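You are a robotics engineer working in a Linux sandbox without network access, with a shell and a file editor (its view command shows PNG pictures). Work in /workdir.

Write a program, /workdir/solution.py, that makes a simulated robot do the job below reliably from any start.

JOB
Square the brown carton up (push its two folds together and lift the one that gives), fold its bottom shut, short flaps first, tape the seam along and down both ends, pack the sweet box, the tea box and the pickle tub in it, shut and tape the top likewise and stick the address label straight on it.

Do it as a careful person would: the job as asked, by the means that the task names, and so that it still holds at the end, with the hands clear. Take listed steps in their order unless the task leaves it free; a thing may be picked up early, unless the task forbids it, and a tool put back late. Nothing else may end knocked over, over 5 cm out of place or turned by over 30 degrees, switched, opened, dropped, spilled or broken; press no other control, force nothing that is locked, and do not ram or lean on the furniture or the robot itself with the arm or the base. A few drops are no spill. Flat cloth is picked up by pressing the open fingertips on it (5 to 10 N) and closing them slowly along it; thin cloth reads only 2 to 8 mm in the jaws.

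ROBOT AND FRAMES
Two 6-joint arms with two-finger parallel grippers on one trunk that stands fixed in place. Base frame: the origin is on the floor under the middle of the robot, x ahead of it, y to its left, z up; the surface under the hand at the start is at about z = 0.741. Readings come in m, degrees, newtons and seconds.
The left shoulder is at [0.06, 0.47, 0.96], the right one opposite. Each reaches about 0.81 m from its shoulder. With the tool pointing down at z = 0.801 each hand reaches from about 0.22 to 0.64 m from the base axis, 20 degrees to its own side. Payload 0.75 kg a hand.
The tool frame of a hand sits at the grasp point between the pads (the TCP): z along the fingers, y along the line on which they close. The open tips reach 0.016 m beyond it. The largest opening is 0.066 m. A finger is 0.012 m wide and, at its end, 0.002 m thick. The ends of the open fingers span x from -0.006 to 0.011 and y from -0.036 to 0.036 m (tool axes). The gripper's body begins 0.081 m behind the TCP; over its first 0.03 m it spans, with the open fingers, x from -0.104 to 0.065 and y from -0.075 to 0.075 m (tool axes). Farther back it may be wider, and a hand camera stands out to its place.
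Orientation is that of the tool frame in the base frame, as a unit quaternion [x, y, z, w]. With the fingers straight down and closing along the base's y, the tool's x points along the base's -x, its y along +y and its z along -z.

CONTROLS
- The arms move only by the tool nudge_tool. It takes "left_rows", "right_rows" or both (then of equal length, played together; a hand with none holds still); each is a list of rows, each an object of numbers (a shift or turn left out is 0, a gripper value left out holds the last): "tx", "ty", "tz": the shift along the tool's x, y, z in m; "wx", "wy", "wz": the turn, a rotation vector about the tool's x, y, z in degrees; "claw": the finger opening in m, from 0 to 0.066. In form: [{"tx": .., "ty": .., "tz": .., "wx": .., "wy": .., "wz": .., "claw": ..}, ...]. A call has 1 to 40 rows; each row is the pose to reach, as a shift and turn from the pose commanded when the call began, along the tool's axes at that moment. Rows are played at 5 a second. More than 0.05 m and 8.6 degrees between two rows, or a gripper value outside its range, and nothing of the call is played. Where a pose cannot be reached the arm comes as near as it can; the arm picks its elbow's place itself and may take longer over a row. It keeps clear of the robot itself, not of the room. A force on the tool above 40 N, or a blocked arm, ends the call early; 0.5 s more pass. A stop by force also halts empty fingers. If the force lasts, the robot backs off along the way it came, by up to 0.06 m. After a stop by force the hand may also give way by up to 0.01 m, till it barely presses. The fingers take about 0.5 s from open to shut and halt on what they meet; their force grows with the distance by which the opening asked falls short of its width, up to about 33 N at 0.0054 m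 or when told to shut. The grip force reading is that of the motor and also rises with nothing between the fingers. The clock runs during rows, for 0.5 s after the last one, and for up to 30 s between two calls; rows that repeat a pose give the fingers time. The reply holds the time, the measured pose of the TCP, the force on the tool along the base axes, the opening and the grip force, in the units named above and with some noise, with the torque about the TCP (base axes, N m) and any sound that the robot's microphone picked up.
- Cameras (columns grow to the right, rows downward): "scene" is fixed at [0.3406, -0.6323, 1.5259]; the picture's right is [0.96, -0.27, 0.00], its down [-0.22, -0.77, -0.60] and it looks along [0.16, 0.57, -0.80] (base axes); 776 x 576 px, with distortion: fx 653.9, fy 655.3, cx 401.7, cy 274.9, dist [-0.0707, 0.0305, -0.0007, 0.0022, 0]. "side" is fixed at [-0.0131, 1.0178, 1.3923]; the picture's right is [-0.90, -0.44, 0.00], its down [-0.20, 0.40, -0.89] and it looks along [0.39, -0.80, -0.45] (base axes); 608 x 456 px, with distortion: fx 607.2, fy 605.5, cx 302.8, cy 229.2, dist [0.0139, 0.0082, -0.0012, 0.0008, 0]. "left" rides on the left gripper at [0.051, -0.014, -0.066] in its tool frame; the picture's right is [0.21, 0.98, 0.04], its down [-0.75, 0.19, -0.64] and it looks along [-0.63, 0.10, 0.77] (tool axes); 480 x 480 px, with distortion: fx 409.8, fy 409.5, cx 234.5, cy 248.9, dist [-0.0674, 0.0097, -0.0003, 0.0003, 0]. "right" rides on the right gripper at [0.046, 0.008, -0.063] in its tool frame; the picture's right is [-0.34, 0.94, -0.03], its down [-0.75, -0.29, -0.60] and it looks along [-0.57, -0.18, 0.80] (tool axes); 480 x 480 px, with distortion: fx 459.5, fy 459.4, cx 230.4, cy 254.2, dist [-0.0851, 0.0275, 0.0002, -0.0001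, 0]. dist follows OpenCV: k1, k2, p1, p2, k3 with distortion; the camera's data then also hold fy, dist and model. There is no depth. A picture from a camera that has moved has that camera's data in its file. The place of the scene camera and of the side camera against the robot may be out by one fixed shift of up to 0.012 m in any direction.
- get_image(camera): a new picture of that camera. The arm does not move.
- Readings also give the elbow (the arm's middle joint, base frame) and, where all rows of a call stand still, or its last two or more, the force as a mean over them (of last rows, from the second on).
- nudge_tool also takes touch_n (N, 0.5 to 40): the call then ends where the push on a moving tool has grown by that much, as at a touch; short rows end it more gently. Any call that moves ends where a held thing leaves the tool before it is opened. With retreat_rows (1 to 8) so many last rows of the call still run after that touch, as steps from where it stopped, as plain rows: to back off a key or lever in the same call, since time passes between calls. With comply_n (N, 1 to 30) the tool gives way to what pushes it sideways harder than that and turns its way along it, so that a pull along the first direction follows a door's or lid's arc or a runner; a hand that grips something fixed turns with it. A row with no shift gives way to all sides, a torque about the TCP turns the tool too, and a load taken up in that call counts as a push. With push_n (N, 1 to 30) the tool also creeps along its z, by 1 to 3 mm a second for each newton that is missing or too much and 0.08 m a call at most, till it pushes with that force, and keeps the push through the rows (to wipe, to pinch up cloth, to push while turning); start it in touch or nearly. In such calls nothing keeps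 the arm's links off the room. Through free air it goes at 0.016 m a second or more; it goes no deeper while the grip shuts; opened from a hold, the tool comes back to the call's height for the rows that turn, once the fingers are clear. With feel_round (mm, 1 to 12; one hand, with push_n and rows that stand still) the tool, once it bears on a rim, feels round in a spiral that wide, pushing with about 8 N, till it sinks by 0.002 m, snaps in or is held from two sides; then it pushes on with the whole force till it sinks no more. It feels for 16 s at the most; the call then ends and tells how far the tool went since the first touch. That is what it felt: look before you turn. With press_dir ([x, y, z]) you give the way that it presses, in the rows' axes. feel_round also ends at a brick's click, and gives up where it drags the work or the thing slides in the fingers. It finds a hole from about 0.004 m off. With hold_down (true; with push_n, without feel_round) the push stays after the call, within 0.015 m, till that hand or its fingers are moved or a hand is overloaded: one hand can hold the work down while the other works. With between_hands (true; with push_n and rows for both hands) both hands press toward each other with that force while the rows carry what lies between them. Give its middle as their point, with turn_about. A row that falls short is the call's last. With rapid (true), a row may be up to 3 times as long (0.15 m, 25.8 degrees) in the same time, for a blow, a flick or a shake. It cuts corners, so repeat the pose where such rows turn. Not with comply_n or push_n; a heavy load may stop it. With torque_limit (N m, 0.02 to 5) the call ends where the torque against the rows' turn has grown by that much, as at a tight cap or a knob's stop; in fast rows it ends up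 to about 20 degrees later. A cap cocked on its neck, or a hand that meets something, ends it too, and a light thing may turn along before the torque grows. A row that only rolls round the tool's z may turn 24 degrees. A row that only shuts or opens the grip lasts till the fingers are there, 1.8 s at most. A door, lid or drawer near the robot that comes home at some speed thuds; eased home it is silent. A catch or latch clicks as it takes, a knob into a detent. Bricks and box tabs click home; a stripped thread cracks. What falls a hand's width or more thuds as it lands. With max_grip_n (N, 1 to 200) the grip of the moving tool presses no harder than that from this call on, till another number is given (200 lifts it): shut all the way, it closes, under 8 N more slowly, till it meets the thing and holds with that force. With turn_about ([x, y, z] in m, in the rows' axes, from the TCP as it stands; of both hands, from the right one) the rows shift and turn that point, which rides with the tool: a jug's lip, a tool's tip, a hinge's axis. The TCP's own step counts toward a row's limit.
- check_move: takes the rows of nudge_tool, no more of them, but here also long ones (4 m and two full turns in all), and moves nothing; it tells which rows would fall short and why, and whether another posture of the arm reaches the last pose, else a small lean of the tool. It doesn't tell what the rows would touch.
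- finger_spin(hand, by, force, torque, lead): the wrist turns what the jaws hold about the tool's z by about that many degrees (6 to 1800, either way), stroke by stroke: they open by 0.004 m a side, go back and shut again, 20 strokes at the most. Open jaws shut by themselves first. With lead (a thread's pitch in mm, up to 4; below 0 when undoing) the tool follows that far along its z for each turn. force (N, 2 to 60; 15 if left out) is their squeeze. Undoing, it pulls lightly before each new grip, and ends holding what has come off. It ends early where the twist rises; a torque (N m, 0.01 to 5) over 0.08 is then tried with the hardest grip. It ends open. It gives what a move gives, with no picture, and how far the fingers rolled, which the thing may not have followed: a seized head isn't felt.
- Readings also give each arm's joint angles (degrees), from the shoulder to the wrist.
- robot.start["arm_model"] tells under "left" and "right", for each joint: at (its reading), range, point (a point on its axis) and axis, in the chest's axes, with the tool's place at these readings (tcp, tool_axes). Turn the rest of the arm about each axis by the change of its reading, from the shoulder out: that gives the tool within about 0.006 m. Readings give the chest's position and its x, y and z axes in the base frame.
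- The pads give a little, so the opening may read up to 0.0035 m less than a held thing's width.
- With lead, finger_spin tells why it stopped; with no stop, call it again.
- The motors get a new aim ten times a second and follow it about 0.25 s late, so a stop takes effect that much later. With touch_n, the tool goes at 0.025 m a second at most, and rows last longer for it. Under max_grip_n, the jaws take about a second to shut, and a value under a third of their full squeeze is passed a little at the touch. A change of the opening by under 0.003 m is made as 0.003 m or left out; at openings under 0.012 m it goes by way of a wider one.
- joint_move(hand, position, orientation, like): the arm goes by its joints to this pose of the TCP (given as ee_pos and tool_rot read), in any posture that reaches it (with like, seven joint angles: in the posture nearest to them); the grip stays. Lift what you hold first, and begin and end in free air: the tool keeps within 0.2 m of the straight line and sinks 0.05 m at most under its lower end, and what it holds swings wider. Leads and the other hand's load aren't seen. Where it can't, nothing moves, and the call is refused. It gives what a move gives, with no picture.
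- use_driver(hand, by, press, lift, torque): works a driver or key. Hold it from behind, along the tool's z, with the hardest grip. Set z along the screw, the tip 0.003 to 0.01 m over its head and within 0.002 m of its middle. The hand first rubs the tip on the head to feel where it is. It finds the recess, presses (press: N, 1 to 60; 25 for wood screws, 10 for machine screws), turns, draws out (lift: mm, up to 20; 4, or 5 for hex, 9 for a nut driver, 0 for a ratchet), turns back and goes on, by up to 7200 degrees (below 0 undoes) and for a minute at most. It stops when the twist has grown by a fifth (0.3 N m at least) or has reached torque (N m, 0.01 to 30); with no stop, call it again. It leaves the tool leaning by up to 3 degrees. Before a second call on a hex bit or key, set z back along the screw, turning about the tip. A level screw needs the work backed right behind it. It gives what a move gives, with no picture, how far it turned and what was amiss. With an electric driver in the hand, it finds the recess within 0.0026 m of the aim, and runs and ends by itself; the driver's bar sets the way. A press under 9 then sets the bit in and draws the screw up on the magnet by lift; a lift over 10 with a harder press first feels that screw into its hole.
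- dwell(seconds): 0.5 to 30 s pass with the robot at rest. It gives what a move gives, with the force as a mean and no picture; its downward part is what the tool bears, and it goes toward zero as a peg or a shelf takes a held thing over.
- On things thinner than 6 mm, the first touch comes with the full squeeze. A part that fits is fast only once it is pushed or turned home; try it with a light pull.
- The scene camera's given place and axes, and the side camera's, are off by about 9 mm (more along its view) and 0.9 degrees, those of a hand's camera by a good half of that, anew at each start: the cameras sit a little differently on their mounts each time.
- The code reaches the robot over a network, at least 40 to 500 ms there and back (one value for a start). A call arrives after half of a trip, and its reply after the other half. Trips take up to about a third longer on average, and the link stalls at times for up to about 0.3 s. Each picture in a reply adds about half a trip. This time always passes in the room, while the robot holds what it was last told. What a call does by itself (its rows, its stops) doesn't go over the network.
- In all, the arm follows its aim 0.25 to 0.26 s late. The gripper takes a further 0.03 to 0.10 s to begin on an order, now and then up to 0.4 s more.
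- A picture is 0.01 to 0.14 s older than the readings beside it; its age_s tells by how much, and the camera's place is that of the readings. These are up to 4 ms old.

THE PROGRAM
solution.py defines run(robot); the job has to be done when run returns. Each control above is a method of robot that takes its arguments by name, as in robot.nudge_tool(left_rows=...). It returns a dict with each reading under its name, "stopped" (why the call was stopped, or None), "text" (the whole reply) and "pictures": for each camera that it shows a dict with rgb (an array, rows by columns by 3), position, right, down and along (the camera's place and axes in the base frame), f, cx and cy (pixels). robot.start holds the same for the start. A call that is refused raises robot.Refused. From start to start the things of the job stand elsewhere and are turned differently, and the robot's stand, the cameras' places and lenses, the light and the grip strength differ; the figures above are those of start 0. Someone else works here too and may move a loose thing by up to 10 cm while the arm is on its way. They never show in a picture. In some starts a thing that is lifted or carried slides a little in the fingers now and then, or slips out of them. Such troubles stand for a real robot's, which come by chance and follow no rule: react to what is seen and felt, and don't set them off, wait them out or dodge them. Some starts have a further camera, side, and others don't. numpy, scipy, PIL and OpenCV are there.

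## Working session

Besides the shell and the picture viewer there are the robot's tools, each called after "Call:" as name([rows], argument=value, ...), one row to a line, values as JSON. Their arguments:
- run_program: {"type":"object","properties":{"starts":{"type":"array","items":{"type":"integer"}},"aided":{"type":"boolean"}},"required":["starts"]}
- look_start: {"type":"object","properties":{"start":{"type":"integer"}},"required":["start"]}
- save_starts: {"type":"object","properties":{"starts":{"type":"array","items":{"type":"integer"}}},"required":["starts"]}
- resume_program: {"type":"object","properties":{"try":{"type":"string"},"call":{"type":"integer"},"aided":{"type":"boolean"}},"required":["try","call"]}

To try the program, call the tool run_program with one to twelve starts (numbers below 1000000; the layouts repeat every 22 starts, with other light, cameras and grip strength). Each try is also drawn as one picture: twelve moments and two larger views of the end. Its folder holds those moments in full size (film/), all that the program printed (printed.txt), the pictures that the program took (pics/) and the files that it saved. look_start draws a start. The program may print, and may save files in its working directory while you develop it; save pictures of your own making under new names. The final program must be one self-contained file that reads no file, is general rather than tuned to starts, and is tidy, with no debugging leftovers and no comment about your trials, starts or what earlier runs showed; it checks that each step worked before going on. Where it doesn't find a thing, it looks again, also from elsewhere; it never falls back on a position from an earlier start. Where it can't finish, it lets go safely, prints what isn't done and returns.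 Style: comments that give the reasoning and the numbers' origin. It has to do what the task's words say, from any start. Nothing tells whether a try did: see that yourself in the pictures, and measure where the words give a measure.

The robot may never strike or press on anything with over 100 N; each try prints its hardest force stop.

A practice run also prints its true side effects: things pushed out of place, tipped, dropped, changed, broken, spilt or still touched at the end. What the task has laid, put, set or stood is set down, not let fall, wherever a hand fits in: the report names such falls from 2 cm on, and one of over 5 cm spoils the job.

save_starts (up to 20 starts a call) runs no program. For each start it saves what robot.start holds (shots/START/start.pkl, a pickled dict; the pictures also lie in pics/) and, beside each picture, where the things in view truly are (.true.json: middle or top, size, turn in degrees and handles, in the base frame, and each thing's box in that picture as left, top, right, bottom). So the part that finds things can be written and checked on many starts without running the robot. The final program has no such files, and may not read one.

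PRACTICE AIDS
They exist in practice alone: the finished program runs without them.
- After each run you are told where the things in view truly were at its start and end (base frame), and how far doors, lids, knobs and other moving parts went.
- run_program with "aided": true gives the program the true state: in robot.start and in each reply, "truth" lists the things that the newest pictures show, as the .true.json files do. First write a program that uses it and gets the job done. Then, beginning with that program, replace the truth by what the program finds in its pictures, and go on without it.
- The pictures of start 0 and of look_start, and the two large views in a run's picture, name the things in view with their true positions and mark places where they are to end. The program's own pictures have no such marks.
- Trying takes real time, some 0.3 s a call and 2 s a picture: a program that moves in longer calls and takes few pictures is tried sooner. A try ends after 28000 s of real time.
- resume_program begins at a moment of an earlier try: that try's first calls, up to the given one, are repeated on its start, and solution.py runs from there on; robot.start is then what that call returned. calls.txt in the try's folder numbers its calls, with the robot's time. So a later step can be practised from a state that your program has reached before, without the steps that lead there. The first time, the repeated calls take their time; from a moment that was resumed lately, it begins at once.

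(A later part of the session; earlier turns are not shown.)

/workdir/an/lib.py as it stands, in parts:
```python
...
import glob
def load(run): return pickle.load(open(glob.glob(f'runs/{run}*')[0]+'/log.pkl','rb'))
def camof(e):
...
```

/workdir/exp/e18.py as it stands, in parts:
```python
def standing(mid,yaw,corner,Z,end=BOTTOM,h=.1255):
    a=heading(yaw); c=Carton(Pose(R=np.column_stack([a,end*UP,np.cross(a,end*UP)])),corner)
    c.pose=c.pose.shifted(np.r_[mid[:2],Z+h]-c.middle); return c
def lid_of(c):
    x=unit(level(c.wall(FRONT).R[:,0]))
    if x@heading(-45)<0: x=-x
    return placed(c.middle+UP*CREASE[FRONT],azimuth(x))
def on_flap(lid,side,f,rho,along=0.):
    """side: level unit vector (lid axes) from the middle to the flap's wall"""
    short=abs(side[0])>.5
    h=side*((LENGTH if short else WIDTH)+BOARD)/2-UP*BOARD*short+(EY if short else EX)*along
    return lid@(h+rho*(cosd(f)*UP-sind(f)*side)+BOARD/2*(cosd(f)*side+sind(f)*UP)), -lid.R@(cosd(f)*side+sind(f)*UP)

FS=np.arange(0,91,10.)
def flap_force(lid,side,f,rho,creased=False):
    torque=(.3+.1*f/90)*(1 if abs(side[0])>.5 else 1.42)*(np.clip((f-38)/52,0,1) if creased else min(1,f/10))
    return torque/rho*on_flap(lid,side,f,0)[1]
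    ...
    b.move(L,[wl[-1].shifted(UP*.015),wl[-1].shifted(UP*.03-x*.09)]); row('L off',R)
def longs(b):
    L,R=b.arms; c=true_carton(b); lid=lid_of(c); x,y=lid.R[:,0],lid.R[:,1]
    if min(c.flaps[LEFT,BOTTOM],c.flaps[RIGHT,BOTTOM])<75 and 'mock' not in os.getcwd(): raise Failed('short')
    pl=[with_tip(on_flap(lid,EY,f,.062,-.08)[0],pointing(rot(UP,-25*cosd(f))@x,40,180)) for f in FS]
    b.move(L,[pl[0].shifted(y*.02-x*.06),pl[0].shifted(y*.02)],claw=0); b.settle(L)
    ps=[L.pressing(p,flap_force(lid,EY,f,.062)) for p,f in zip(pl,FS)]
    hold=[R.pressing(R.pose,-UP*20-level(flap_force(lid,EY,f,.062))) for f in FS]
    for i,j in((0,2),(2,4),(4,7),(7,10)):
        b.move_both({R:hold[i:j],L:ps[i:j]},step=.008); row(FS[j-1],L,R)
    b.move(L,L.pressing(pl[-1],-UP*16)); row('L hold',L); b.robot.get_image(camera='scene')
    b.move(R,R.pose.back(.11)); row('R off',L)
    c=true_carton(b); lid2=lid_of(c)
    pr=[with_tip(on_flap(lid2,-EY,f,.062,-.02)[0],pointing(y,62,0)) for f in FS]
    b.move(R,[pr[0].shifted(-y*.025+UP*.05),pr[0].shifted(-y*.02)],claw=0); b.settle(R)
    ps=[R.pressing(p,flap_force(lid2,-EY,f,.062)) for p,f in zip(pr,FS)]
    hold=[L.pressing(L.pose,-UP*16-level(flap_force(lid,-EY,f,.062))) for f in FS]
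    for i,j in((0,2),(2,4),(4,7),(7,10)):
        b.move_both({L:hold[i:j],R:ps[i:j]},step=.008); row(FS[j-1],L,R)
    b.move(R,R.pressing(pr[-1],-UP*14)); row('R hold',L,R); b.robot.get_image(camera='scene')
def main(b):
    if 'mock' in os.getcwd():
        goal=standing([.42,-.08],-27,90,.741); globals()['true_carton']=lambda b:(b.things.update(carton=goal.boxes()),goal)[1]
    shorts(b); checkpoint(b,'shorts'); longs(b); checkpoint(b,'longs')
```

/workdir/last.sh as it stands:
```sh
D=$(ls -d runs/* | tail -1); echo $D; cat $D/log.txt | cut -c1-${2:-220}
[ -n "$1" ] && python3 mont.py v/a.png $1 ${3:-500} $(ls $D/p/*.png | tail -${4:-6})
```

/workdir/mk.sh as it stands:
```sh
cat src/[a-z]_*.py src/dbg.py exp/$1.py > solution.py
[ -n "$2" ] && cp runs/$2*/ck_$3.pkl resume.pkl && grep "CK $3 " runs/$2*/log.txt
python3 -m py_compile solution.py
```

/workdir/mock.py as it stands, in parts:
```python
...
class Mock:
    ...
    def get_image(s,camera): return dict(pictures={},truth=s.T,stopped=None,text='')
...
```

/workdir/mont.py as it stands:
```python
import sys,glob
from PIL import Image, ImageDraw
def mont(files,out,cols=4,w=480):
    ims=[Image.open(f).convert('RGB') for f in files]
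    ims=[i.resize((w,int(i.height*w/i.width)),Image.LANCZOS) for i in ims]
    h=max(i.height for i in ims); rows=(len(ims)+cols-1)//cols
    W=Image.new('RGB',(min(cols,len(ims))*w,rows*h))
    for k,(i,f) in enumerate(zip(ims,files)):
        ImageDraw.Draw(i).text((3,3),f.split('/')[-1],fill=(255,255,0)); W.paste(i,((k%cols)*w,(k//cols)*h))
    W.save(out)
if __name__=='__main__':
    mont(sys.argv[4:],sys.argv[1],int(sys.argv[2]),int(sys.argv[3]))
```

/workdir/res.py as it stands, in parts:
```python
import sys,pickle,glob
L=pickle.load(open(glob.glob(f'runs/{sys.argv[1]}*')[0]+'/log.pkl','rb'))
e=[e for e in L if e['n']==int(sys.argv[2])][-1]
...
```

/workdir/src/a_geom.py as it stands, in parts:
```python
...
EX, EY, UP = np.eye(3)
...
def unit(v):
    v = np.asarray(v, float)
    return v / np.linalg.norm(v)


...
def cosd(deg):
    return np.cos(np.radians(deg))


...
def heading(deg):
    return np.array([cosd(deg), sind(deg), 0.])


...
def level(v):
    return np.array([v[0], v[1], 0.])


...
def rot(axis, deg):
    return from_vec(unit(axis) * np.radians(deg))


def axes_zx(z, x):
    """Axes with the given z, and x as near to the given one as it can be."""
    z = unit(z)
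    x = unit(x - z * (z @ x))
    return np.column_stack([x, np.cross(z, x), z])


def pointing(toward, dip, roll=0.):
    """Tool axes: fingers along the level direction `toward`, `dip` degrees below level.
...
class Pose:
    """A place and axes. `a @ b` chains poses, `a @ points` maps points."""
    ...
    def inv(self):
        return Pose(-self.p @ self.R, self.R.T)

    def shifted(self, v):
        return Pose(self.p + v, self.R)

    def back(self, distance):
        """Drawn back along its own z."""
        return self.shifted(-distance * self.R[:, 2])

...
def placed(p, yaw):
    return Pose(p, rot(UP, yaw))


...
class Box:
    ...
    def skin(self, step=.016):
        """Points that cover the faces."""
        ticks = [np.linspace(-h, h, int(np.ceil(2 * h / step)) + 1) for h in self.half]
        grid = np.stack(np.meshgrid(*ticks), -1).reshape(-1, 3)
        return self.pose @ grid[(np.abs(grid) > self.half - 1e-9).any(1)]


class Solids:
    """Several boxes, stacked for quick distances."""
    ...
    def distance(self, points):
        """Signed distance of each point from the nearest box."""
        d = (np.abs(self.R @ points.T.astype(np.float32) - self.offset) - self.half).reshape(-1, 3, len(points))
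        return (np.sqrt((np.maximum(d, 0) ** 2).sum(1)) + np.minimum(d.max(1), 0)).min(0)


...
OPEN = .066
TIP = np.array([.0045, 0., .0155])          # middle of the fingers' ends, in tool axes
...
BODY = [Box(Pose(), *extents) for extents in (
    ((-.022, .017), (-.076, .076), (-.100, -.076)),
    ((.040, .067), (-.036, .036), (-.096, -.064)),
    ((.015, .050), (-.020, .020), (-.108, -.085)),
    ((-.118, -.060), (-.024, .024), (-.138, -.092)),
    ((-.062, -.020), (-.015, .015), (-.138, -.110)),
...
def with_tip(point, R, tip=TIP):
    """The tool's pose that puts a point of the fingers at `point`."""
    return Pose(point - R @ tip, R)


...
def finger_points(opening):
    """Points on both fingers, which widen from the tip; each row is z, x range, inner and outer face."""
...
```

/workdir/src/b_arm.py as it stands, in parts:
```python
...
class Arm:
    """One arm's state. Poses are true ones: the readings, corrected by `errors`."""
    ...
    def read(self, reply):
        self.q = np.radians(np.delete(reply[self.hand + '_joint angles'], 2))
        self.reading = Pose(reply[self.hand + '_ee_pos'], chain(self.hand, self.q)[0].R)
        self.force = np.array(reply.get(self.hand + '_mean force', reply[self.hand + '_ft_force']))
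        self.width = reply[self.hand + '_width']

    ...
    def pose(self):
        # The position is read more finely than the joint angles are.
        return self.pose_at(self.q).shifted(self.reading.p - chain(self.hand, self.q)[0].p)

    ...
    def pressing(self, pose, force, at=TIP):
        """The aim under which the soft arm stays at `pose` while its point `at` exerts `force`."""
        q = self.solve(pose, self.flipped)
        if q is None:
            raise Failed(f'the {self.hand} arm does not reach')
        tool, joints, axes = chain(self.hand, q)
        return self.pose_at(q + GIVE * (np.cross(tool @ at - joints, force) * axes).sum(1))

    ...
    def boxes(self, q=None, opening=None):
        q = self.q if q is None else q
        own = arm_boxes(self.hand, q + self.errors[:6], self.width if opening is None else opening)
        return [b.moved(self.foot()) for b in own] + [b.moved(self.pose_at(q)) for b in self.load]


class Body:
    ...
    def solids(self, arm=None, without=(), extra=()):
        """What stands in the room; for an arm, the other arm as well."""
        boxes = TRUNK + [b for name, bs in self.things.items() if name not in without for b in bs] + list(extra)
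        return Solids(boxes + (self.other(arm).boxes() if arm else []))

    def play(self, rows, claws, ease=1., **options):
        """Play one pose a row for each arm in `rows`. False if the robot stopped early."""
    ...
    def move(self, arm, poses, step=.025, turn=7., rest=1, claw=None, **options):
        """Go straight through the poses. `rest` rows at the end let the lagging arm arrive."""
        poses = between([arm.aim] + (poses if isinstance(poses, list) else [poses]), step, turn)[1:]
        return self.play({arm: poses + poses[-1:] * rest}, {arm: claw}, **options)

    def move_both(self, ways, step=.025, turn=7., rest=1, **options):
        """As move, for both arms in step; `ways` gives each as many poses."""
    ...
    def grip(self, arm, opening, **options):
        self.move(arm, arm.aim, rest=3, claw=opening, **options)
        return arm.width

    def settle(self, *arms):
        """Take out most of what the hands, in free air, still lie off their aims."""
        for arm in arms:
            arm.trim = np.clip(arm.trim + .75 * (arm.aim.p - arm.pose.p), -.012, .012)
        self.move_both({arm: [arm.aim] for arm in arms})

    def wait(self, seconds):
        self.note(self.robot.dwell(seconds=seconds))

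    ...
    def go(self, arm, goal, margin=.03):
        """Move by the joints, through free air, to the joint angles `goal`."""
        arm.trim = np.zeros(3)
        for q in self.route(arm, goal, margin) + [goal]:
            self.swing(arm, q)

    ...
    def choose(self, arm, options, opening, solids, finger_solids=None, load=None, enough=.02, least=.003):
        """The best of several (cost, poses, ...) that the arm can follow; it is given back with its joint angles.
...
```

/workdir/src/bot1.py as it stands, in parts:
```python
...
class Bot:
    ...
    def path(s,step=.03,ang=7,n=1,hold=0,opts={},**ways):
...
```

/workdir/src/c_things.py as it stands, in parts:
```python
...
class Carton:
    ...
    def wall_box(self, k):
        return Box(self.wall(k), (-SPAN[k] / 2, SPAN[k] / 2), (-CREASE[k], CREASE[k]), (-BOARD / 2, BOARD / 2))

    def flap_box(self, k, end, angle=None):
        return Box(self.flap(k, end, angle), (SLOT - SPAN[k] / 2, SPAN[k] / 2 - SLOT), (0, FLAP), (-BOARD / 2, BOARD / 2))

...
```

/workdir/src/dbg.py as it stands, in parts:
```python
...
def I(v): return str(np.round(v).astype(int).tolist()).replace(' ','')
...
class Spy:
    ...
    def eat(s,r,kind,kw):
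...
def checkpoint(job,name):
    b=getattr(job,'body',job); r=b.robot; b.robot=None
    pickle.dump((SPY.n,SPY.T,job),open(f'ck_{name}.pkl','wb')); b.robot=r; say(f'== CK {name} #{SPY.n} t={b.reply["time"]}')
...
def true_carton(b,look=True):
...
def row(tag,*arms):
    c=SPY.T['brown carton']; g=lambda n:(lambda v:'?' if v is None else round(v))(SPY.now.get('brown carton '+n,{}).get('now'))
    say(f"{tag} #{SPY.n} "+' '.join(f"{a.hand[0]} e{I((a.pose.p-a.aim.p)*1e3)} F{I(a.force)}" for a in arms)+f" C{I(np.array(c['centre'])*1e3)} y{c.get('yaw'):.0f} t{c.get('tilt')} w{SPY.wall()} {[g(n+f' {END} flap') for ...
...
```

Call:
resume_program(try="022_start0", call=82, aided=true)

```text
start 0: the program ran to its end; ended at 248 s after 42 calls; force stops 0; side effects: parcel is still touched; parcel left bottom is still touched; parcel back bottom is still touched; parcel front bottom is still touched; picture: runs/023_start0/film.png
truly, at the start (base frame, m): brown carton middle [0.477, -0.1, 0.743], turned -93.0 degrees; sweet box middle [0.367, 0.255, 0.76], turned -28.0 degrees; brown carton inside top [0.432, -0.098, 0.82], turned -93.0 degrees; tea box middle [0.37, 0.083, 0.762], turned 177.0 degrees; pickle tub middle [0.48, 0.294, 0.761], turned -135.0 degrees; address label middle [0.605, 0.148, 0.816], turned -93.0 degrees; brown carton left bottom flap middle [0.394, -0.066, 0.75], turned to 0.0 degrees (shut 90.0, open 0.0); brown carton front bottom flap middle [0.388, -0.096, 0.743], turned to 0.0 degrees (shut 90.0, open 0.0); brown carton back bottom flap middle [0.38, -0.245, 0.752], turned to 0.0 degrees (shut 90.0, open 0.0); brown carton left wall middle [0.478, -0.07, 0.75], turned to 2.0 degrees (shut 90.0, open 0.0); brown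 carton right bottom flap middle [0.383, -0.276, 0.746], turned to -0.0 degrees (shut 90.0, open 0.0); brown carton back wall middle [0.469, -0.25, 0.752], turned to 178.0 degrees (shut 90.0, open 0.0); brown carton right wall middle [0.467, -0.28, 0.746], turned to 2.0 degrees (shut 90.0, open 0.0); brown carton left top flap middle [0.563, -0.075, 0.75], turned to 0.0 degrees (shut 90.0, open 0.0); brown carton front top flap middle [0.566, -0.105, 0.743], turned to 0.0 degrees (shut 90.0, open 0.0); brown carton back top flap middle [0.558, -0.255, 0.752], turned to 0.0 degrees (shut 90.0, open 0.0)
truly, at the end (base frame, m): brown carton middle [0.38, -0.082, 0.868], turned -18.0 degrees; sweet box middle [0.367, 0.255, 0.76], turned -28.0 degrees; brown carton inside top [0.404, -0.01, 0.912], turned -18.0 degrees; tea box middle [0.372, 0.108, 0.762], turned 162.0 degrees; pickle tub middle [0.48, 0.294, 0.761], turned -135.0 degrees; address label middle [0.605, 0.148, 0.816], turned -93.0 degrees; brown carton front bottom flap middle [0.38, -0.082, 0.957], turned to 0.3 degrees (shut 90.0, open 0.0); brown carton left bottom flap middle [0.337, 0.012, 0.899], turned to 114.6 degrees (shut 90.0, open 0.0); brown carton left wall middle [0.305, 0.024, 0.868], turned to 88.2 degrees (shut 90.0, open 0.0); brown carton back bottom flap middle [0.423, 0.032, 0.94], turned to 56.3 degrees (shut 90.0, open 0.0); brown carton right bottom flap middle [0.472, -0.031, 0.915], turned to 88.6 degrees (shut 90.0, open 0.0); brown carton back wall middle [0.433, 0.062, 0.868], turned to 91.8 degrees (shut 90.0, open 0.0); brown carton left top flap middle [0.304, 0.024, 0.783], turned to -1.4 degrees (shut 90.0, open 0.0); brown carton front top flap middle [0.379, -0.084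, 0.779], turned to -3.2 degrees (shut 90.0, open 0.0); brown carton right wall middle [0.508, -0.044, 0.868], turned to 88.2 degrees (shut 90.0, open 0.0); brown carton back top flap middle [0.432, 0.059, 0.779], turned to 4.1 degrees (shut 90.0, open 0.0)
truly, parts that move: brown carton left bottom flap turns from 90 (shut) to 0 (open) degrees: 0 at the start, 0 to 116.1 on the way, 114.6 at the end; brown carton front bottom flap turns from 90 (shut) to 0 (open) degrees: 0 at the start, -1 to 1.9 on the way, 0.3 at the end; brown carton back bottom flap turns from 90 (shut) to 0 (open) degrees: 0 at the start, -5.9 to 90.8 on the way, 56.3 at the end; brown carton left wall turns from 90 (shut) to 0 (open) degrees: 2 at the start, 2 to 94.6 on the way, 88.2 at the end; brown carton right bottom flap turns from 90 (shut) to 0 (open) degrees: -0 at the start, -0 to 107.5 on the way, 88.6 at the end; brown carton back wall turns from 90 (shut) to 0 (open) degrees: 178 at the start, 85.4 to 178 on the way, 91.8 at the end; brown carton right wall turns from 90 (shut) to 0 (open) degrees: 2 at the start, 2 to 94.6 on the way, 88.2 at the end; brown carton left top flap turns from 90 (shut) to 0 (open) degrees: 0 at the start, -1.4 to 0 on the way, -1.4 at the end
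```

```bash
cd /workdir && sh last.sh 3 200 450 6
```

```text
runs/023_start0
set #91 l e[-1,0,0] F[-2,6,0] r e[-2,0,-2] F[-2,-1,-2] C[390,-150,868] y-28 t90 w88.0 [38,0,0,-6]
50.0 #92 l e[-2,-4,3] F[-3,7,1] C[390,-151,868] y-28 t90 w88.0 [51,0,0,-6]
70.0 #93 l e[-3,-5,8] F[-2,4,3] C[390,-151,868] y-28 t90 w88.0 [74,0,0,-6]
80.0 #94 l e[0,-4,7] F[-2,5,5] C[390,-150,868] y-28 t90 w88.0 [91,0,0,-6]
90.0 #95 l e[2,-4,10] F[0,-2,5] C[390,-150,868] y-28 t90 w88.0 [104,0,0,-6]
0.0 #96 l e[4,-4,16] F[0,0,10] r e[0,-2,1] F[6,3,-1] C[390,-150,868] y-28 t90 w88.0 [116,0,0,-6]
10.0 #97 l e[-6,-9,14] F[-4,1,9] r e[11,-13,1] F[10,3,1] C[390,-150,868] y-27 t90 w87.8 [116,12,0,-6]
20.0 #98 l e[-6,-9,14] F[-3,-1,9] r e[14,-14,3] F[10,3,2] C[390,-150,868] y-28 t90 w88.0 [116,19,0,-6]
40.0 #99 l e[-4,-9,14] F[-2,0,9] r e[13,-12,5] F[10,2,3] C[390,-151,868] y-28 t90 w88.3 [116,40,0,-6]
60.0 #100 l e[-1,-7,15] F[-2,6,10] r e[12,-9,6] F[8,2,2] C[390,-151,868] y-28 t90 w88.7 [116,62,0,-6]
80.0 #101 l e[2,-5,15] F[0,2,10] r e[10,-6,9] F[4,0,3] C[389,-152,868] y-29 t90 w89.2 [116,82,0,-6]
R flat #102 r e[10,0,20] F[3,0,18] C[388,-153,868] y-30 t90 w90.0 [116,105,-1,-6]
L off #105 r e[9,-1,19] F[0,-4,17] C[388,-153,868] y-30 t90 w90.1 [100,106,-1,-6]
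== CK shorts #105 t=219.2
10.0 #109 l e[15,10,0] F[-1,9,0] r e[10,1,29] F[-3,-5,22] C[387,-156,868] y-30 t90 w91.1 [100,107,1,14]
30.0 #110 l e[17,12,6] F[-1,10,4] r e[10,1,29] F[-5,-5,23] C[387,-156,868] y-30 t90 w91.2 [100,107,2,31]
60.0 #111 l e[8,3,9] F[-1,6,5] r e[9,4,30] F[-3,-4,22] C[387,-156,868] y-30 t90 w91.2 [100,107,2,71]
90.0 #112 l e[4,-5,25] F[0,3,13] r e[8,8,32] F[-2,-1,24] C[386,-157,868] y-30 t90 w91.2 [100,108,2,91]
L hold #113 l e[5,-10,42] F[-1,2,22] C[386,-157,868] y-30 t90 w91.2 [100,108,2,91]
R off #115 l e[5,-10,42] F[-2,5,21] C[386,-157,868] y-30 t90 w91.3 [90,90,0,90]
10.0 #119 l e[3,-3,13] F[0,-1,2] r e[3,-1,0] F[-4,-5,-2] C[352,-119,868] y-30 t90 w88.4 [112,88,2,52]
30.0 #120 l e[3,-3,11] F[1,0,4] r e[4,-2,0] F[-3,-5,-2] C[361,-105,868] y-24 t90 w88.4 [112,88,2,52]
60.0 #121 l e[0,-3,10] F[0,-2,4] r e[4,-4,1] F[-3,-5,0] C[371,-91,868] y-19 t90 w88.4 [112,88,2,54]
90.0 #122 l e[-4,-4,8] F[-2,-1,4] r e[5,3,13] F[0,-2,12] C[380,-83,868] y-18 t90 w88.2 [115,89,0,56]
R hold #123 l e[-4,-4,8] F[-3,0,4] r e[8,6,22] F[-2,-3,17] C[380,-82,868] y-18 t90 w88.2 [115,89,0,56]
== CK longs #124 t=247.8
real 80
```

```bash
cd /workdir && cat > tr.py <<'E'
"""tr.py RUN a b : per-call trace"""
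import sys,pickle,glob,numpy as np
L=pickle.load(open(glob.glob(f'runs/{sys.argv[1]}*')[0]+'/log.pkl','rb')); I=lambda v:str(np.round(v).astype(int).tolist()).replace(' ','')
for e in L:
    r=e['reply']
    if int(sys.argv[2])<=e['n']<=int(sys.argv[3]) and 'left_ee_pos' in r:
        c=[t for t in r.get('truth') or [] if t['name']=='brown carton']
        print(e['n'],e['kind'][:5],r['time'],*[f"{h[0]}{I(np.array(r[h+'_ee_pos'])*1e3)} q{I(np.delete(r[h+'_joint angles'],2))} F{I(r[h+'_ft_force'])} w{r[h+'_width']}" for h in('left','right') if len(sys.argv)<5 or h[0]==sys.argv[4]],I(np.array(c[0]['centre'])*1e3) if c else '',r['stopped'] or '')
E
python3 tr.py 023 112 120; ls runs/023*/film; python3 mont.py v/a.png 3 560 runs/023*/p/{103,114,116,124}* 2>/dev/null || python3 mont.py v/a.png 3 560 $(ls runs/023*/p/* | tail -6)
```

```text
112 nudge 231.5 l[354,-32,938] q[69,26,91,-60,34,85] F[0,3,13] w0.0 r[416,-117,912] q[43,25,84,6,61,155] F[-2,-1,24] w0.0657 [386,-157,868] 
113 nudge 232.5 l[353,-33,938] q[70,27,91,-61,35,85] F[-1,2,22] w0.0 r[416,-118,912] q[43,25,84,6,61,155] F[-2,-1,25] w0.0657 [386,-157,868] 
115 nudge 234.9 l[353,-33,938] q[70,27,91,-60,35,85] F[-2,5,21] w0.0 r[404,-135,1020] q[42,18,75,6,78,155] F[0,1,-4] w0.066 [386,-157,868] 
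117 nudge 237.4 l[353,-33,938] q[70,27,91,-60,35,85] F[-2,4,21] w0.0 r[347,-177,994] q[40,-4,113,15,46,149] F[0,1,2] w0.0 [386,-157,868] 
118 nudge 238.5 l[353,-33,938] q[70,27,91,-60,35,85] F[-1,5,21] w0.0 r[349,-177,991] q[40,-4,113,15,46,149] F[-1,-1,1] w0.0 [386,-157,868] 
119 nudge 240.8 l[331,-41,914] q[72,28,92,-59,34,85] F[0,-1,2] w0.0 r[366,-147,993] q[42,2,106,14,46,152] F[-4,-5,-2] w0.0 [352,-119,868] 
120 nudge 242.5 l[331,-40,913] q[72,28,92,-60,34,85] F[1,0,4] w0.0 r[377,-131,982] q[43,6,103,13,46,153] F[-3,-5,-2] w0.0 [361,-105,868] 
00_139s.png
01_147s.png
02_165s.png
03_174s.png
04_194s.png
05_204s.png
06_217s.png
07_219s.png
08_233s.png
09_235s.png
10_248s.png
11_248s.png
```

View /workdir/v/a.png

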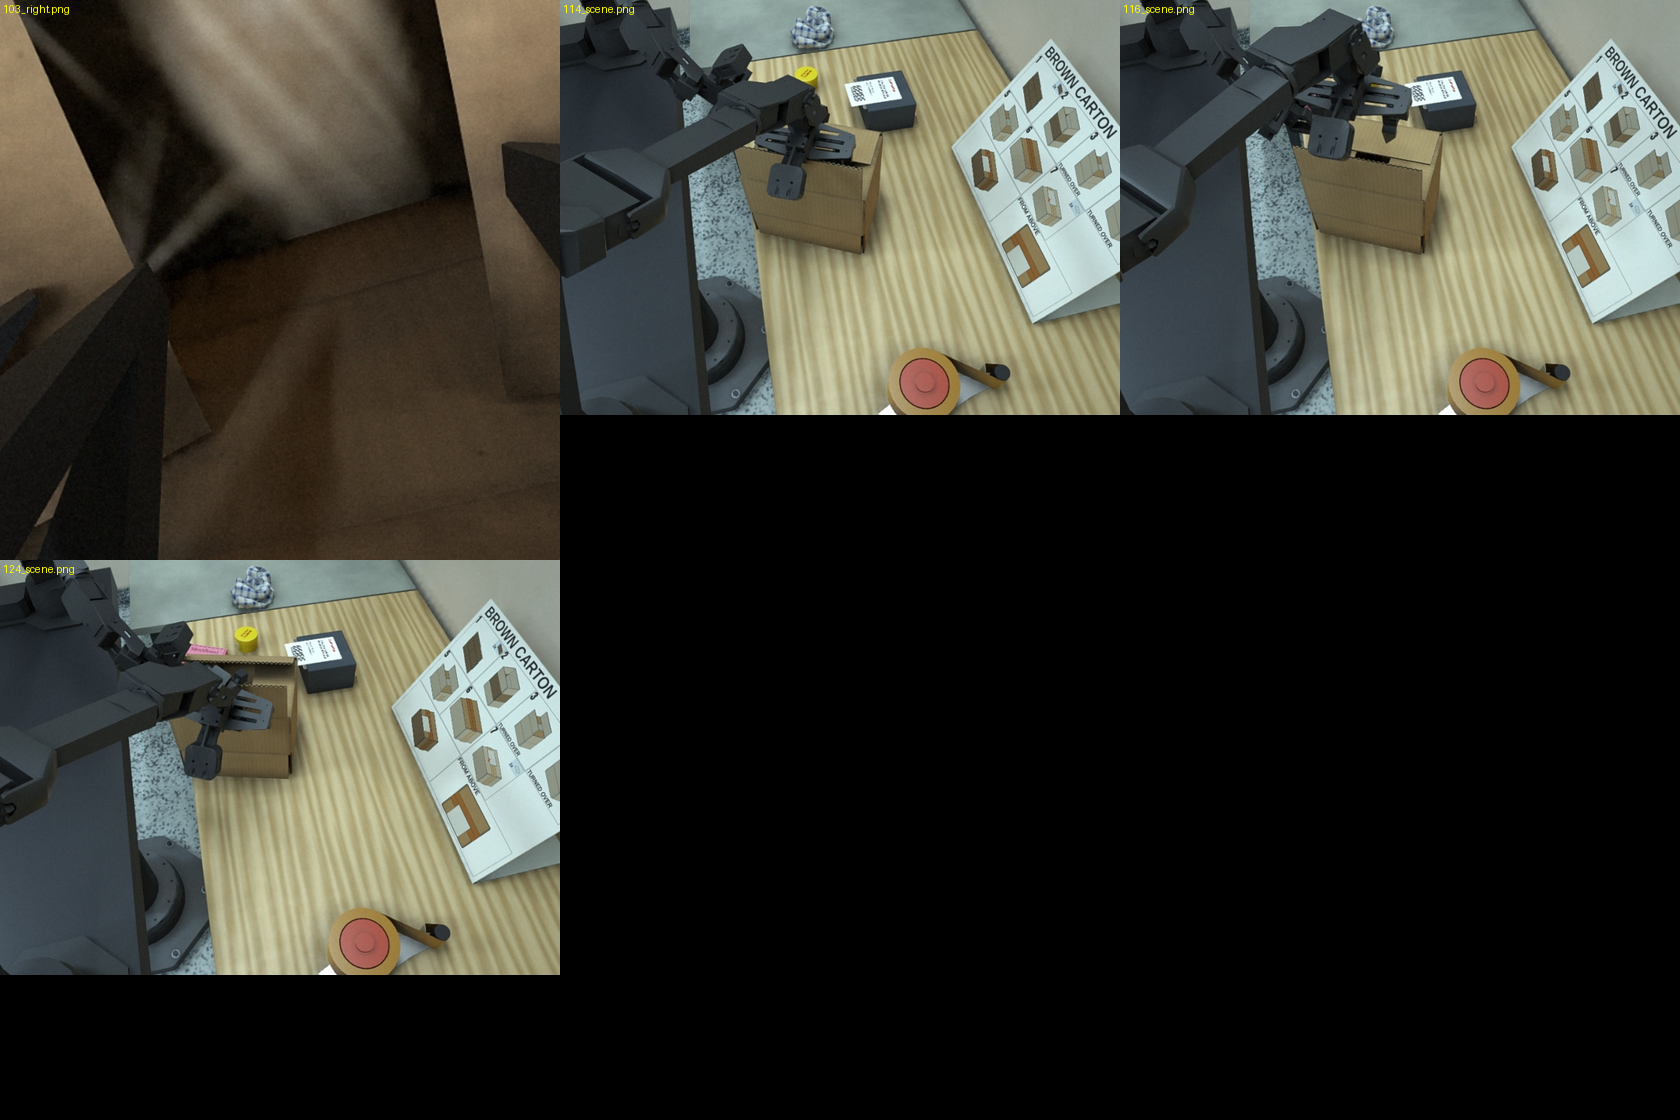

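```bash
cd /workdir
python3 - <<'E'
s=open('exp/e18.py').read()
s=s[:s.index('def longs')]+'''
def longs(b):
    L,R=b.arms; c=true_carton(b); lid=lid_of(c); x,y=lid.R[:,0],lid.R[:,1]
    pl=[with_tip(on_flap(lid,EY,f,.055,-.075)[0],pointing(rot(UP,-25*cosd(f))@x,40,180)) for f in FS]
    b.move(L,[pl[0].shifted(y*.02-x*.06),pl[0].shifted(y*.02)],claw=0); b.settle(L); row('',R)
    ps=[L.pressing(p,flap_force(lid,EY,f,.062)) for p,f in zip(pl,FS)]
    for i,j in((0,2),(2,3),(3,4),(4,7),(7,10)):
        b.move(L,ps[i:j],step=.008); row(FS[j-1],L,R)
    b.move(L,L.pressing(pl[-1],-UP*18)); row('L hold',L)
    b.move(R,R.pose.back(.13)); row('R off',L)
    c=true_carton(b); lid2=lid_of(c)
    pr=[with_tip(on_flap(lid2,-EY,f,.062,-.02)[0],pointing(y,62,0)) for f in FS]
    b.move(R,[pr[0].shifted(-y*.025+UP*.05),pr[0].shifted(-y*.02)],claw=0); b.settle(R)
    ps=[R.pressing(p,flap_force(lid2,-EY,f,.062)) for p,f in zip(pr,FS)]
    for i,j in((0,2),(2,4),(4,7),(7,10)):
        b.move(R,ps[i:j],step=.008); row(FS[j-1],L,R)
    b.move(R,R.pressing(pr[-1],-UP*14)); row('R hold',L,R); b.robot.get_image(camera='scene')
def main(b):
    L,R=b.arms
    if 'mock' in os.getcwd():
        goal=standing([.42,-.08],-27,90,.741); globals()['true_carton']=lambda b:(b.things.update(carton=goal.boxes()),goal)[1]
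    b.move(R,R.pose.back(.06)); row('free',R); b.grip(R,0); b.wait(10); row('10s',R)
    c=true_carton(b); lid=lid_of(c); x,y=lid.R[:,0],lid.R[:,1]
    p=[with_tip(on_flap(lid,EX,f,.05,-.02)[0],pointing(y,76,0)) for f in(60,90,115)]
    b.move(R,p+[R.pressing(p[-1],-UP*20)]); row('far',R)
    longs(b); checkpoint(b,'longs')
'''
open('exp/e19.py','w').write(s)
E
sh mk.sh e19 023 shorts && python3 mock.py r | grep -v ' C\['
```

```text
== CK shorts #105 t=219.2
== CK longs #126 t=47.0
real 0
```

Call:
resume_program(try="023_start0", call=105, aided=true)

```text
start 0: the program ran to its end; ended at 267 s after 24 calls; force stops 1, the hardest at 47 N; side effects: parcel back bottom is still touched; parcel front bottom is still touched; picture: runs/024_start0/film.png
truly, at the start (base frame, m): brown carton middle [0.477, -0.1, 0.743], turned -93.0 degrees; sweet box middle [0.367, 0.255, 0.76], turned -28.0 degrees; brown carton inside top [0.432, -0.098, 0.82], turned -93.0 degrees; tea box middle [0.37, 0.083, 0.762], turned 177.0 degrees; pickle tub middle [0.48, 0.294, 0.761], turned -135.0 degrees; address label middle [0.605, 0.148, 0.816], turned -93.0 degrees; brown carton left bottom flap middle [0.394, -0.066, 0.75], turned to 0.0 degrees (shut 90.0, open 0.0); brown carton front bottom flap middle [0.388, -0.096, 0.743], turned to 0.0 degrees (shut 90.0, open 0.0); brown carton back bottom flap middle [0.38, -0.245, 0.752], turned to 0.0 degrees (shut 90.0, open 0.0); brown carton left wall middle [0.478, -0.07, 0.75], turned to 2.0 degrees (shut 90.0, open 0.0); brown carton right bottom flap middle [0.383, -0.276, 0.746], turned to -0.0 degrees (shut 90.0, open 0.0); brown carton back wall middle [0.469, -0.25, 0.752], turned to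 178.0 degrees (shut 90.0, open 0.0); brown carton right wall middle [0.467, -0.28, 0.746], turned to 2.0 degrees (shut 90.0, open 0.0); brown carton left top flap middle [0.563, -0.075, 0.75], turned to 0.0 degrees (shut 90.0, open 0.0); brown carton front top flap middle [0.566, -0.105, 0.743], turned to 0.0 degrees (shut 90.0, open 0.0); brown carton back top flap middle [0.558, -0.255, 0.752], turned to 0.0 degrees (shut 90.0, open 0.0)
truly, at the end (base frame, m): brown carton middle [0.494, -0.183, 0.868], turned 19.0 degrees; sweet box middle [0.367, 0.255, 0.76], turned -28.0 degrees; brown carton inside top [0.47, -0.11, 0.912], turned 19.0 degrees; tea box middle [0.37, 0.086, 0.762], turned 179.0 degrees; pickle tub middle [0.48, 0.294, 0.761], turned -135.0 degrees; address label middle [0.605, 0.148, 0.816], turned -93.0 degrees; brown carton front bottom flap middle [0.493, -0.179, 0.956], turned to 6.3 degrees (shut 90.0, open 0.0); brown carton back wall middle [0.446, -0.037, 0.868], turned to 90.7 degrees (shut 90.0, open 0.0); brown carton left bottom flap middle [0.403, -0.133, 0.928], turned to 69.7 degrees (shut 90.0, open 0.0); brown carton left wall middle [0.369, -0.144, 0.868], turned to 89.4 degrees (shut 90.0, open 0.0); brown carton back bottom flap middle [0.446, -0.037, 0.956], turned to 0.6 degrees (shut 90.0, open 0.0); brown carton back top flap middle [0.447, -0.039, 0.779], turned to 4.4 degrees (shut 90.0, open 0.0); brown carton left top flap middle [0.368, -0.144, 0.783], turned to -1.3 degrees (shut 90.0, open 0.0); brown carton front top flap middle [0.494, -0.183, 0.779], turned to 0.1 degrees (shut 90.0, open 0.0); brown carton right bottom flap middle [0.54, -0.086, 0.934], turned to 60.0 degrees (shut 90.0, open 0.0); brown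 carton right wall middle [0.572, -0.075, 0.868], turned to 89.4 degrees (shut 90.0, open 0.0)
truly, parts that move: brown carton left bottom flap turns from 90 (shut) to 0 (open) degrees: 0 at the start, 0 to 116.1 on the way, 69.7 at the end; brown carton front bottom flap turns from 90 (shut) to 0 (open) degrees: 0 at the start, -1 to 6.3 on the way, 6.3 at the end; brown carton back bottom flap turns from 90 (shut) to 0 (open) degrees: 0 at the start, -5.9 to 13.5 on the way, 0.6 at the end; brown carton left wall turns from 90 (shut) to 0 (open) degrees: 2 at the start, 2 to 90.1 on the way, 89.4 at the end; brown carton right bottom flap turns from 90 (shut) to 0 (open) degrees: -0 at the start, -0 to 105.5 on the way, 60 at the end; brown carton back wall turns from 90 (shut) to 0 (open) degrees: 178 at the start, 89.9 to 178 on the way, 90.7 at the end; brown carton right wall turns from 90 (shut) to 0 (open) degrees: 2 at the start, 2 to 90.1 on the way, 89.4 at the end; brown carton left top flap turns from 90 (shut) to 0 (open) degrees: 0 at the start, -1.4 to 0 on the way, -1.3 at the end
```

```bash
cd /workdir && sh last.sh 3 200 450 6
```

```text
runs/024_start0
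free #106 r e[-1,-3,0] F[-1,0,-3] C[381,-159,868] y-30 t90 w89.6 [69,60,0,-6]
10s #108 r e[0,-3,1] F[2,2,-2] C[381,-159,868] y-30 t90 w89.6 [69,60,0,-6]
far #110 r e[10,9,39] F[-2,-1,29] C[417,-182,868] y-23 t90 w88.8 [69,90,0,-6]
 #113 r e[10,9,39] F[-2,0,28] C[417,-182,868] y-23 t90 w88.8 [69,90,0,-6]
10.0 #114 l e[19,13,0] F[0,9,2] r e[9,7,38] F[-3,-2,29] C[416,-185,868] y-23 t90 w87.7 [69,88,1,12]
20.0 #115 l e[24,17,4] F[-1,13,3] r e[9,6,38] F[-6,-5,30] C[415,-186,868] y-23 t90 w87.7 [69,88,2,14]
30.0 #116 l e[33,21,7] F[-1,17,4] r e[8,5,37] F[-7,-5,33] C[415,-187,867] y-23 t90 w87.7 [69,88,2,14]
TEXT 117 ['stopped in row 7 (right hand): the force on the tool passed its limit at 47 N (the readings are from after the stop); the commanded pose is now the measured one']
60.0 #117 l e[0,0,0] F[-1,2,0] r e[0,0,0] F[-4,-3,8] C[418,-195,867] y-22 t90 w88.0 [70,85,2,11]
90.0 #118 l e[-4,-2,1] F[-2,7,0] r e[5,-4,-1] F[-1,-1,3] C[441,-236,868] y-2 t90 w88.1 [69,60,1,1]
L hold #119 l e[-4,-3,0] F[-1,4,1] C[441,-236,868] y-2 t90 w88.1 [69,60,1,1]
R off #120 l e[-4,-3,0] F[-1,1,0] C[441,-236,868] y-2 t90 w88.1 [69,60,1,1]
10.0 #124 l e[-4,-2,0] F[-1,4,2] r e[6,-7,-2] F[-3,-4,-1] C[459,-218,872] y4 t92 w88.2 [69,60,3,1]
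30.0 #125 l e[-5,-2,0] F[-2,4,4] r e[14,-17,1] F[-2,-8,0] C[476,-206,870] y10 t91 w89.4 [70,60,6,1]
60.0 #126 l e[-5,-1,-1] F[-4,7,5] r e[27,-26,9] F[3,-10,8] C[492,-186,868] y18 t90 w89.4 [70,60,6,1]
90.0 #127 l e[-5,-1,-1] F[-5,9,5] r e[29,-28,12] F[7,-14,13] C[494,-183,868] y19 t90 w89.4 [70,60,6,1]
R hold #128 l e[-5,-1,-1] F[-6,9,7] r e[29,-28,12] F[8,-12,12] C[494,-183,868] y19 t90 w89.4 [70,60,6,1]
== CK longs #129 t=266.5
real 49
```

```bash
cd /workdir && cat > near.py <<'E'
"""near.py RUN n hand : which part of the hand is near which part of the carton (start-0 calibration)"""
import sys,glob,os
os.makedirs('/tmp/mock',exist_ok=True); D=os.path.abspath(glob.glob(f'runs/{sys.argv[1]}*')[0]); src=''.join(open(f).read() for f in sorted(glob.glob('src/[a-z]_*.py'))+['src/dbg.py']); os.chdir('/tmp/mock'); exec(src)
LL=pickle.load(open(D+'/log.pkl','rb'))
class RB: start={}; Refused=None
SPY=Spy(RB)
for e in LL:
    if e['n']<=int(sys.argv[2]) and 'left_ee_pos' in e['reply']: SPY.eat(e['reply'],'start',{}); last=e
class B: things={}
c=true_carton(B,False); a=Arm(sys.argv[3]); a.errors=last['errors'][sys.argv[3]=='right']; a.read(last['reply']); P=a.pose
parts={f'flap{k,e}':c.flap_box(k,e) for k,e in c.flaps}; parts.update({f'wall{k}':c.wall_box(k) for k in range(4)})
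out=[]
for n,bx in parts.items():
    for j,pts in enumerate([x.skin(.004) for x in BODY]+[finger_points(round(a.width,3))]):
        d=Solids([bx]).distance(P@pts); out.append((d.min(),n,j,I(pts[d.argmin()]*1e3)))
for o in sorted(out)[:6]: print(round(o[0]*1e3,1),*o[1:])
print('tip in carton',I((P@TIP-c.middle)@c.pose.R*1e3))
E
python3 near.py 024 110 right; python3 near.py 023 105 right;  python3 near.py 023 113 left
```

```text
-1.9 flap(0, -1) 0 [-22,64,-86]
-1.2 flap(1, -1) 7 [13,9,0]
5.1 flap(0, -1) 7 [-23,26,-70]
7.5 flap(0, -1) 5 [-36,-36,-100]
17.9 flap(0, -1) 4 [-31,-15,-110]
25.9 wall0 7 [-19,22,-30]
tip in carton [24,-30,-20]
-0.3 flap(1, -1) 7 [-1,35,16]
1.4 flap(3, -1) 7 [-4,-38,8]
7.0 flap(0, -1) 0 [-22,-76,-86]
9.5 flap(0, -1) 7 [-23,-59,-70]
11.1 flap(0, -1) 5 [-36,36,-100]
21.2 flap(0, -1) 4 [-35,15,-110]
tip in carton [6,-31,-21]
-0.5 flap(2, -1) 7 [10,2,16]
7.1 flap(3, -1) 7 [10,-2,16]
15.8 wall3 7 [13,-9,0]
36.6 flap(0, -1) 0 [-22,-76,-76]
42.9 wall2 7 [17,17,-20]
60.4 wall3 1 [40,36,-64]
tip in carton [-78,-55,19]
```

```bash
cd /workdir
python3 - <<'E'
s=open('exp/e18.py').read()
s=s[:s.index('def longs')]+'''
def longs(b):
    L,R=b.arms; c=true_carton(b); lid=lid_of(c); x,y=lid.R[:,0],lid.R[:,1]
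    tip=np.array([.010,0,.0155])
    pl=[with_tip(on_flap(lid,EY,f,.055,-.075)[0],pointing(rot(UP,-25*cosd(f))@x,40,180),tip) for f in FS]
    b.move(L,[pl[0].shifted(y*.02-x*.06),pl[0].shifted(y*.02)],claw=0); b.settle(L); row('',R)
    ps=[L.pressing(p,flap_force(lid,EY,f,.06)) for p,f in zip(pl,FS)]
    hold=[R.pressing(R.pose,-UP*16-.5*level(flap_force(lid,EY,f,.062))) for f in FS]
    for i,j in((0,4),(4,10)):
        b.move_both({R:hold[i:j],L:ps[i:j]},step=.008); row(FS[j-1],L,R)
    b.move(L,L.pressing(pl[-1],-UP*18)); row('L hold',L)
    b.move(R,R.pose.back(.13)); row('R off',L)
    c=true_carton(b); lid2=lid_of(c)
    pr=[with_tip(on_flap(lid2,-EY,f,.06,-.035)[0],pointing(y,62,0)) for f in FS]
    b.move(R,[pr[0].shifted(-y*.025+UP*.05),pr[0].shifted(-y*.02)],claw=0); b.settle(R)
    ps=[R.pressing(p,flap_force(lid2,-EY,f,.06)-UP*2*(f>0)) for p,f in zip(pr,FS)]
    hold=[L.pressing(pl[-1],-UP*18-.4*level(flap_force(lid,-EY,f,.062))) for f in FS]
    for i,j in((0,2),(2,4),(4,10)):
        b.move_both({L:hold[i:j],R:ps[i:j]},step=.008); row(FS[j-1],L,R)
    b.move(R,R.pressing(pr[-1],-UP*14)); row('R hold',L,R)
    at=pl[-1]@tip; R0=pl[-1].R; s=np.sign(R0[:,1]@y); W=.044
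    ws=np.r_[0,0,np.linspace(.012,W,6),W,W,W,W]; ts=[5,10,10,10,10,10,10,10,10,5,0,0]
    rows=[L.pressing(with_tip(at,rot(x,-t)@R0,tip+EY*s*w/2),-UP*(14 if k<9 else 22),tip+EY*s*w/2*(k<9)) for k,(w,t) in enumerate(zip(ws,ts))]
    b.play({L:rows},{L:ws}); row('spread',L,R)
    b.move(R,R.pose.back(.08)); row('R off',L); b.robot.get_image(camera='scene'); b.robot.get_image(camera='left')
def main(b):
    L,R=b.arms
    if 'mock' in os.getcwd():
        goal=standing([.42,-.08],-27,90,.741); globals()['true_carton']=lambda b:(b.things.update(carton=goal.boxes()),goal)[1]
    longs(b); true_carton(b); checkpoint(b,'longs')
    g=placed((.468,-.494,.770),21); b.grip(R,OPEN)
    for eye,to in(((.13,-.04,.17),(.12,-.03,0)),((.10,-.17,.10),(.12,-.05,0))):
        z=unit(g@to-g@eye); opts=[(0,[Pose(g@eye,axes_zx(z,heading(a)))@Pose([.046,.008,-.063],np.array([[-0.34,0.94,-0.03],[-0.75,-0.29,-0.60],[-0.57,-0.18,0.80]]).T).inv()]) for a in range(0,360,30)]
        for o in opts: o[1][0].R=Rotation.from_matrix(o[1][0].R).as_matrix()
        q,_=b.choose(R,opts,OPEN,b.solids(R)); b.go(R,q[0]); b.robot.get_image(camera='right')
'''
open('exp/e20.py','w').write(s)
E
sh mk.sh e20 023 shorts && python3 mock.py r | grep -v ' C\['
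```

```text
== CK shorts #105 t=219.2
== CK longs #121 t=32.0
real 0
```

Call:
resume_program(try="023_start0", call=105, aided=true)

```text
start 0: the program ran to its end; ended at 258 s after 26 calls; force stops 0; side effects: parcel left bottom is still touched; parcel back bottom is still touched; parcel front bottom is still touched; picture: runs/025_start0/film.png
truly, at the start (base frame, m): brown carton middle [0.477, -0.1, 0.743], turned -93.0 degrees; sweet box middle [0.367, 0.255, 0.76], turned -28.0 degrees; brown carton inside top [0.432, -0.098, 0.82], turned -93.0 degrees; tea box middle [0.37, 0.083, 0.762], turned 177.0 degrees; pickle tub middle [0.48, 0.294, 0.761], turned -135.0 degrees; address label middle [0.605, 0.148, 0.816], turned -93.0 degrees; brown carton left bottom flap middle [0.394, -0.066, 0.75], turned to 0.0 degrees (shut 90.0, open 0.0); brown carton front bottom flap middle [0.388, -0.096, 0.743], turned to 0.0 degrees (shut 90.0, open 0.0); brown carton back bottom flap middle [0.38, -0.245, 0.752], turned to 0.0 degrees (shut 90.0, open 0.0); brown carton left wall middle [0.478, -0.07, 0.75], turned to 2.0 degrees (shut 90.0, open 0.0); brown carton right bottom flap middle [0.383, -0.276, 0.746], turned to -0.0 degrees (shut 90.0, open 0.0); brown carton back wall middle [0.469, -0.25, 0.752], turned to 178.0 degrees (shut 90.0, open 0.0); brown carton right wall middle [0.467, -0.28, 0.746], turned to 2.0 degrees (shut 90.0, open 0.0); brown carton left top flap middle [0.563, -0.075, 0.75], turned to 0.0 degrees (shut 90.0, open 0.0); brown carton front top flap middle [0.566, -0.105, 0.743], turned to 0.0 degrees (shut 90.0, open 0.0); brown carton back top flap middle [0.558, -0.255, 0.752], turned to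 0.0 degrees (shut 90.0, open 0.0)
truly, at the end (base frame, m): brown carton middle [0.392, -0.102, 0.868], turned -24.0 degrees; sweet box middle [0.367, 0.255, 0.76], turned -28.0 degrees; brown carton inside top [0.422, -0.033, 0.914], turned -24.0 degrees; tea box middle [0.37, 0.115, 0.762], turned -175.0 degrees; pickle tub middle [0.48, 0.294, 0.761], turned -135.0 degrees; address label middle [0.605, 0.148, 0.816], turned -93.0 degrees; brown carton left bottom flap middle [0.357, -0.005, 0.897], turned to 119.8 degrees (shut 90.0, open 0.0); brown carton left wall middle [0.328, 0.01, 0.869], turned to 87.5 degrees (shut 90.0, open 0.0); brown carton front bottom flap middle [0.39, -0.105, 0.957], turned to -2.2 degrees (shut 90.0, open 0.0); brown carton back bottom flap middle [0.448, 0.009, 0.948], turned to 45.5 degrees (shut 90.0, open 0.0); brown carton back wall middle [0.459, 0.036, 0.871], turned to 92.5 degrees (shut 90.0, open 0.0); brown carton right bottom flap middle [0.489, -0.06, 0.917], turned to 88.6 degrees (shut 90.0, open 0.0); brown carton left top flap middle [0.329, 0.011, 0.784], turned to -0.0 degrees (shut 90.0, open 0.0); brown carton front top flap middle [0.394, -0.098, 0.779], turned to 3.8 degrees (shut 90.0, open 0.0); red tape gun middle [0.468, -0.494, 0.77], turned 21.0 degrees; brown carton right wall middle [0.524, -0.076, 0.87], turned to 87.5 degrees (shut 90.0, open 0.0)
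truly, parts that move: brown carton left bottom flap turns from 90 (shut) to 0 (open) degrees: 0 at the start, 0 to 121.9 on the way, 119.8 at the end; brown carton front bottom flap turns from 90 (shut) to 0 (open) degrees: 0 at the start, -2.4 to 3.5 on the way, -2.2 at the end; brown carton back bottom flap turns from 90 (shut) to 0 (open) degrees: 0 at the start, -5.9 to 90.7 on the way, 45.5 at the end; brown carton left wall turns from 90 (shut) to 0 (open) degrees: 2 at the start, 2 to 91.3 on the way, 87.5 at the end; brown carton right bottom flap turns from 90 (shut) to 0 (open) degrees: -0 at the start, -0 to 107.2 on the way, 88.6 at the end; brown carton back wall turns from 90 (shut) to 0 (open) degrees: 178 at the start, 88.7 to 178 on the way, 92.5 at the end; brown carton right wall turns from 90 (shut) to 0 (open) degrees: 2 at the start, 2 to 91.3 on the way, 87.5 at the end; brown carton left top flap turns from 90 (shut) to 0 (open) degrees: 0 at the start, -1.3 to 0 on the way, -0 at the end
```

```bash
cd /workdir && sh last.sh 3 200 520 5
```

```text
runs/025_start0
 #108 r e[9,-1,19] F[0,-3,17] C[388,-153,868] y-30 t90 w90.1 [100,106,-1,-6]
30.0 #109 l e[20,12,7] F[0,9,5] r e[7,1,24] F[-5,-5,21] C[385,-159,868] y-30 t90 w91.2 [99,107,2,27]
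90.0 #110 l e[4,-5,22] F[-1,4,11] r e[6,5,26] F[-1,1,22] C[386,-158,868] y-30 t90 w91.2 [99,107,2,91]
L hold #111 l e[7,-10,43] F[-2,4,21] C[386,-158,868] y-30 t90 w91.2 [99,107,2,91]
R off #112 l e[7,-11,43] F[-2,3,22] C[386,-158,868] y-30 t90 w91.3 [90,90,-1,90]
10.0 #116 l e[6,-10,42] F[-2,5,20] r e[1,-3,-1] F[-6,-6,-1] C[390,-150,868] y-30 t90 w91.3 [90,90,4,90]
30.0 #117 l e[1,-4,11] F[1,0,5] r e[1,-2,-2] F[-4,-7,-1] C[371,-115,868] y-35 t90 w89.5 [122,87,1,51]
90.0 #118 l e[6,0,11] F[-1,1,9] r e[5,2,16] F[-3,-4,17] C[394,-93,867] y-27 t90 w87.4 [120,89,2,51]
R hold #119 l e[6,0,11] F[0,1,10] r e[6,3,21] F[-4,-6,17] C[394,-93,867] y-27 t90 w87.4 [120,89,2,51]
spread #120 l e[11,-1,22] F[-4,12,13] r e[2,-3,1] F[0,-4,5] C[394,-99,868] y-23 t89 w87.5 [120,89,-2,46]
R off #121 l e[10,-4,22] F[0,4,11] C[393,-102,868] y-23 t89 w87.5 [120,89,-2,46]
== CK longs #124 t=249.4
real 57
```

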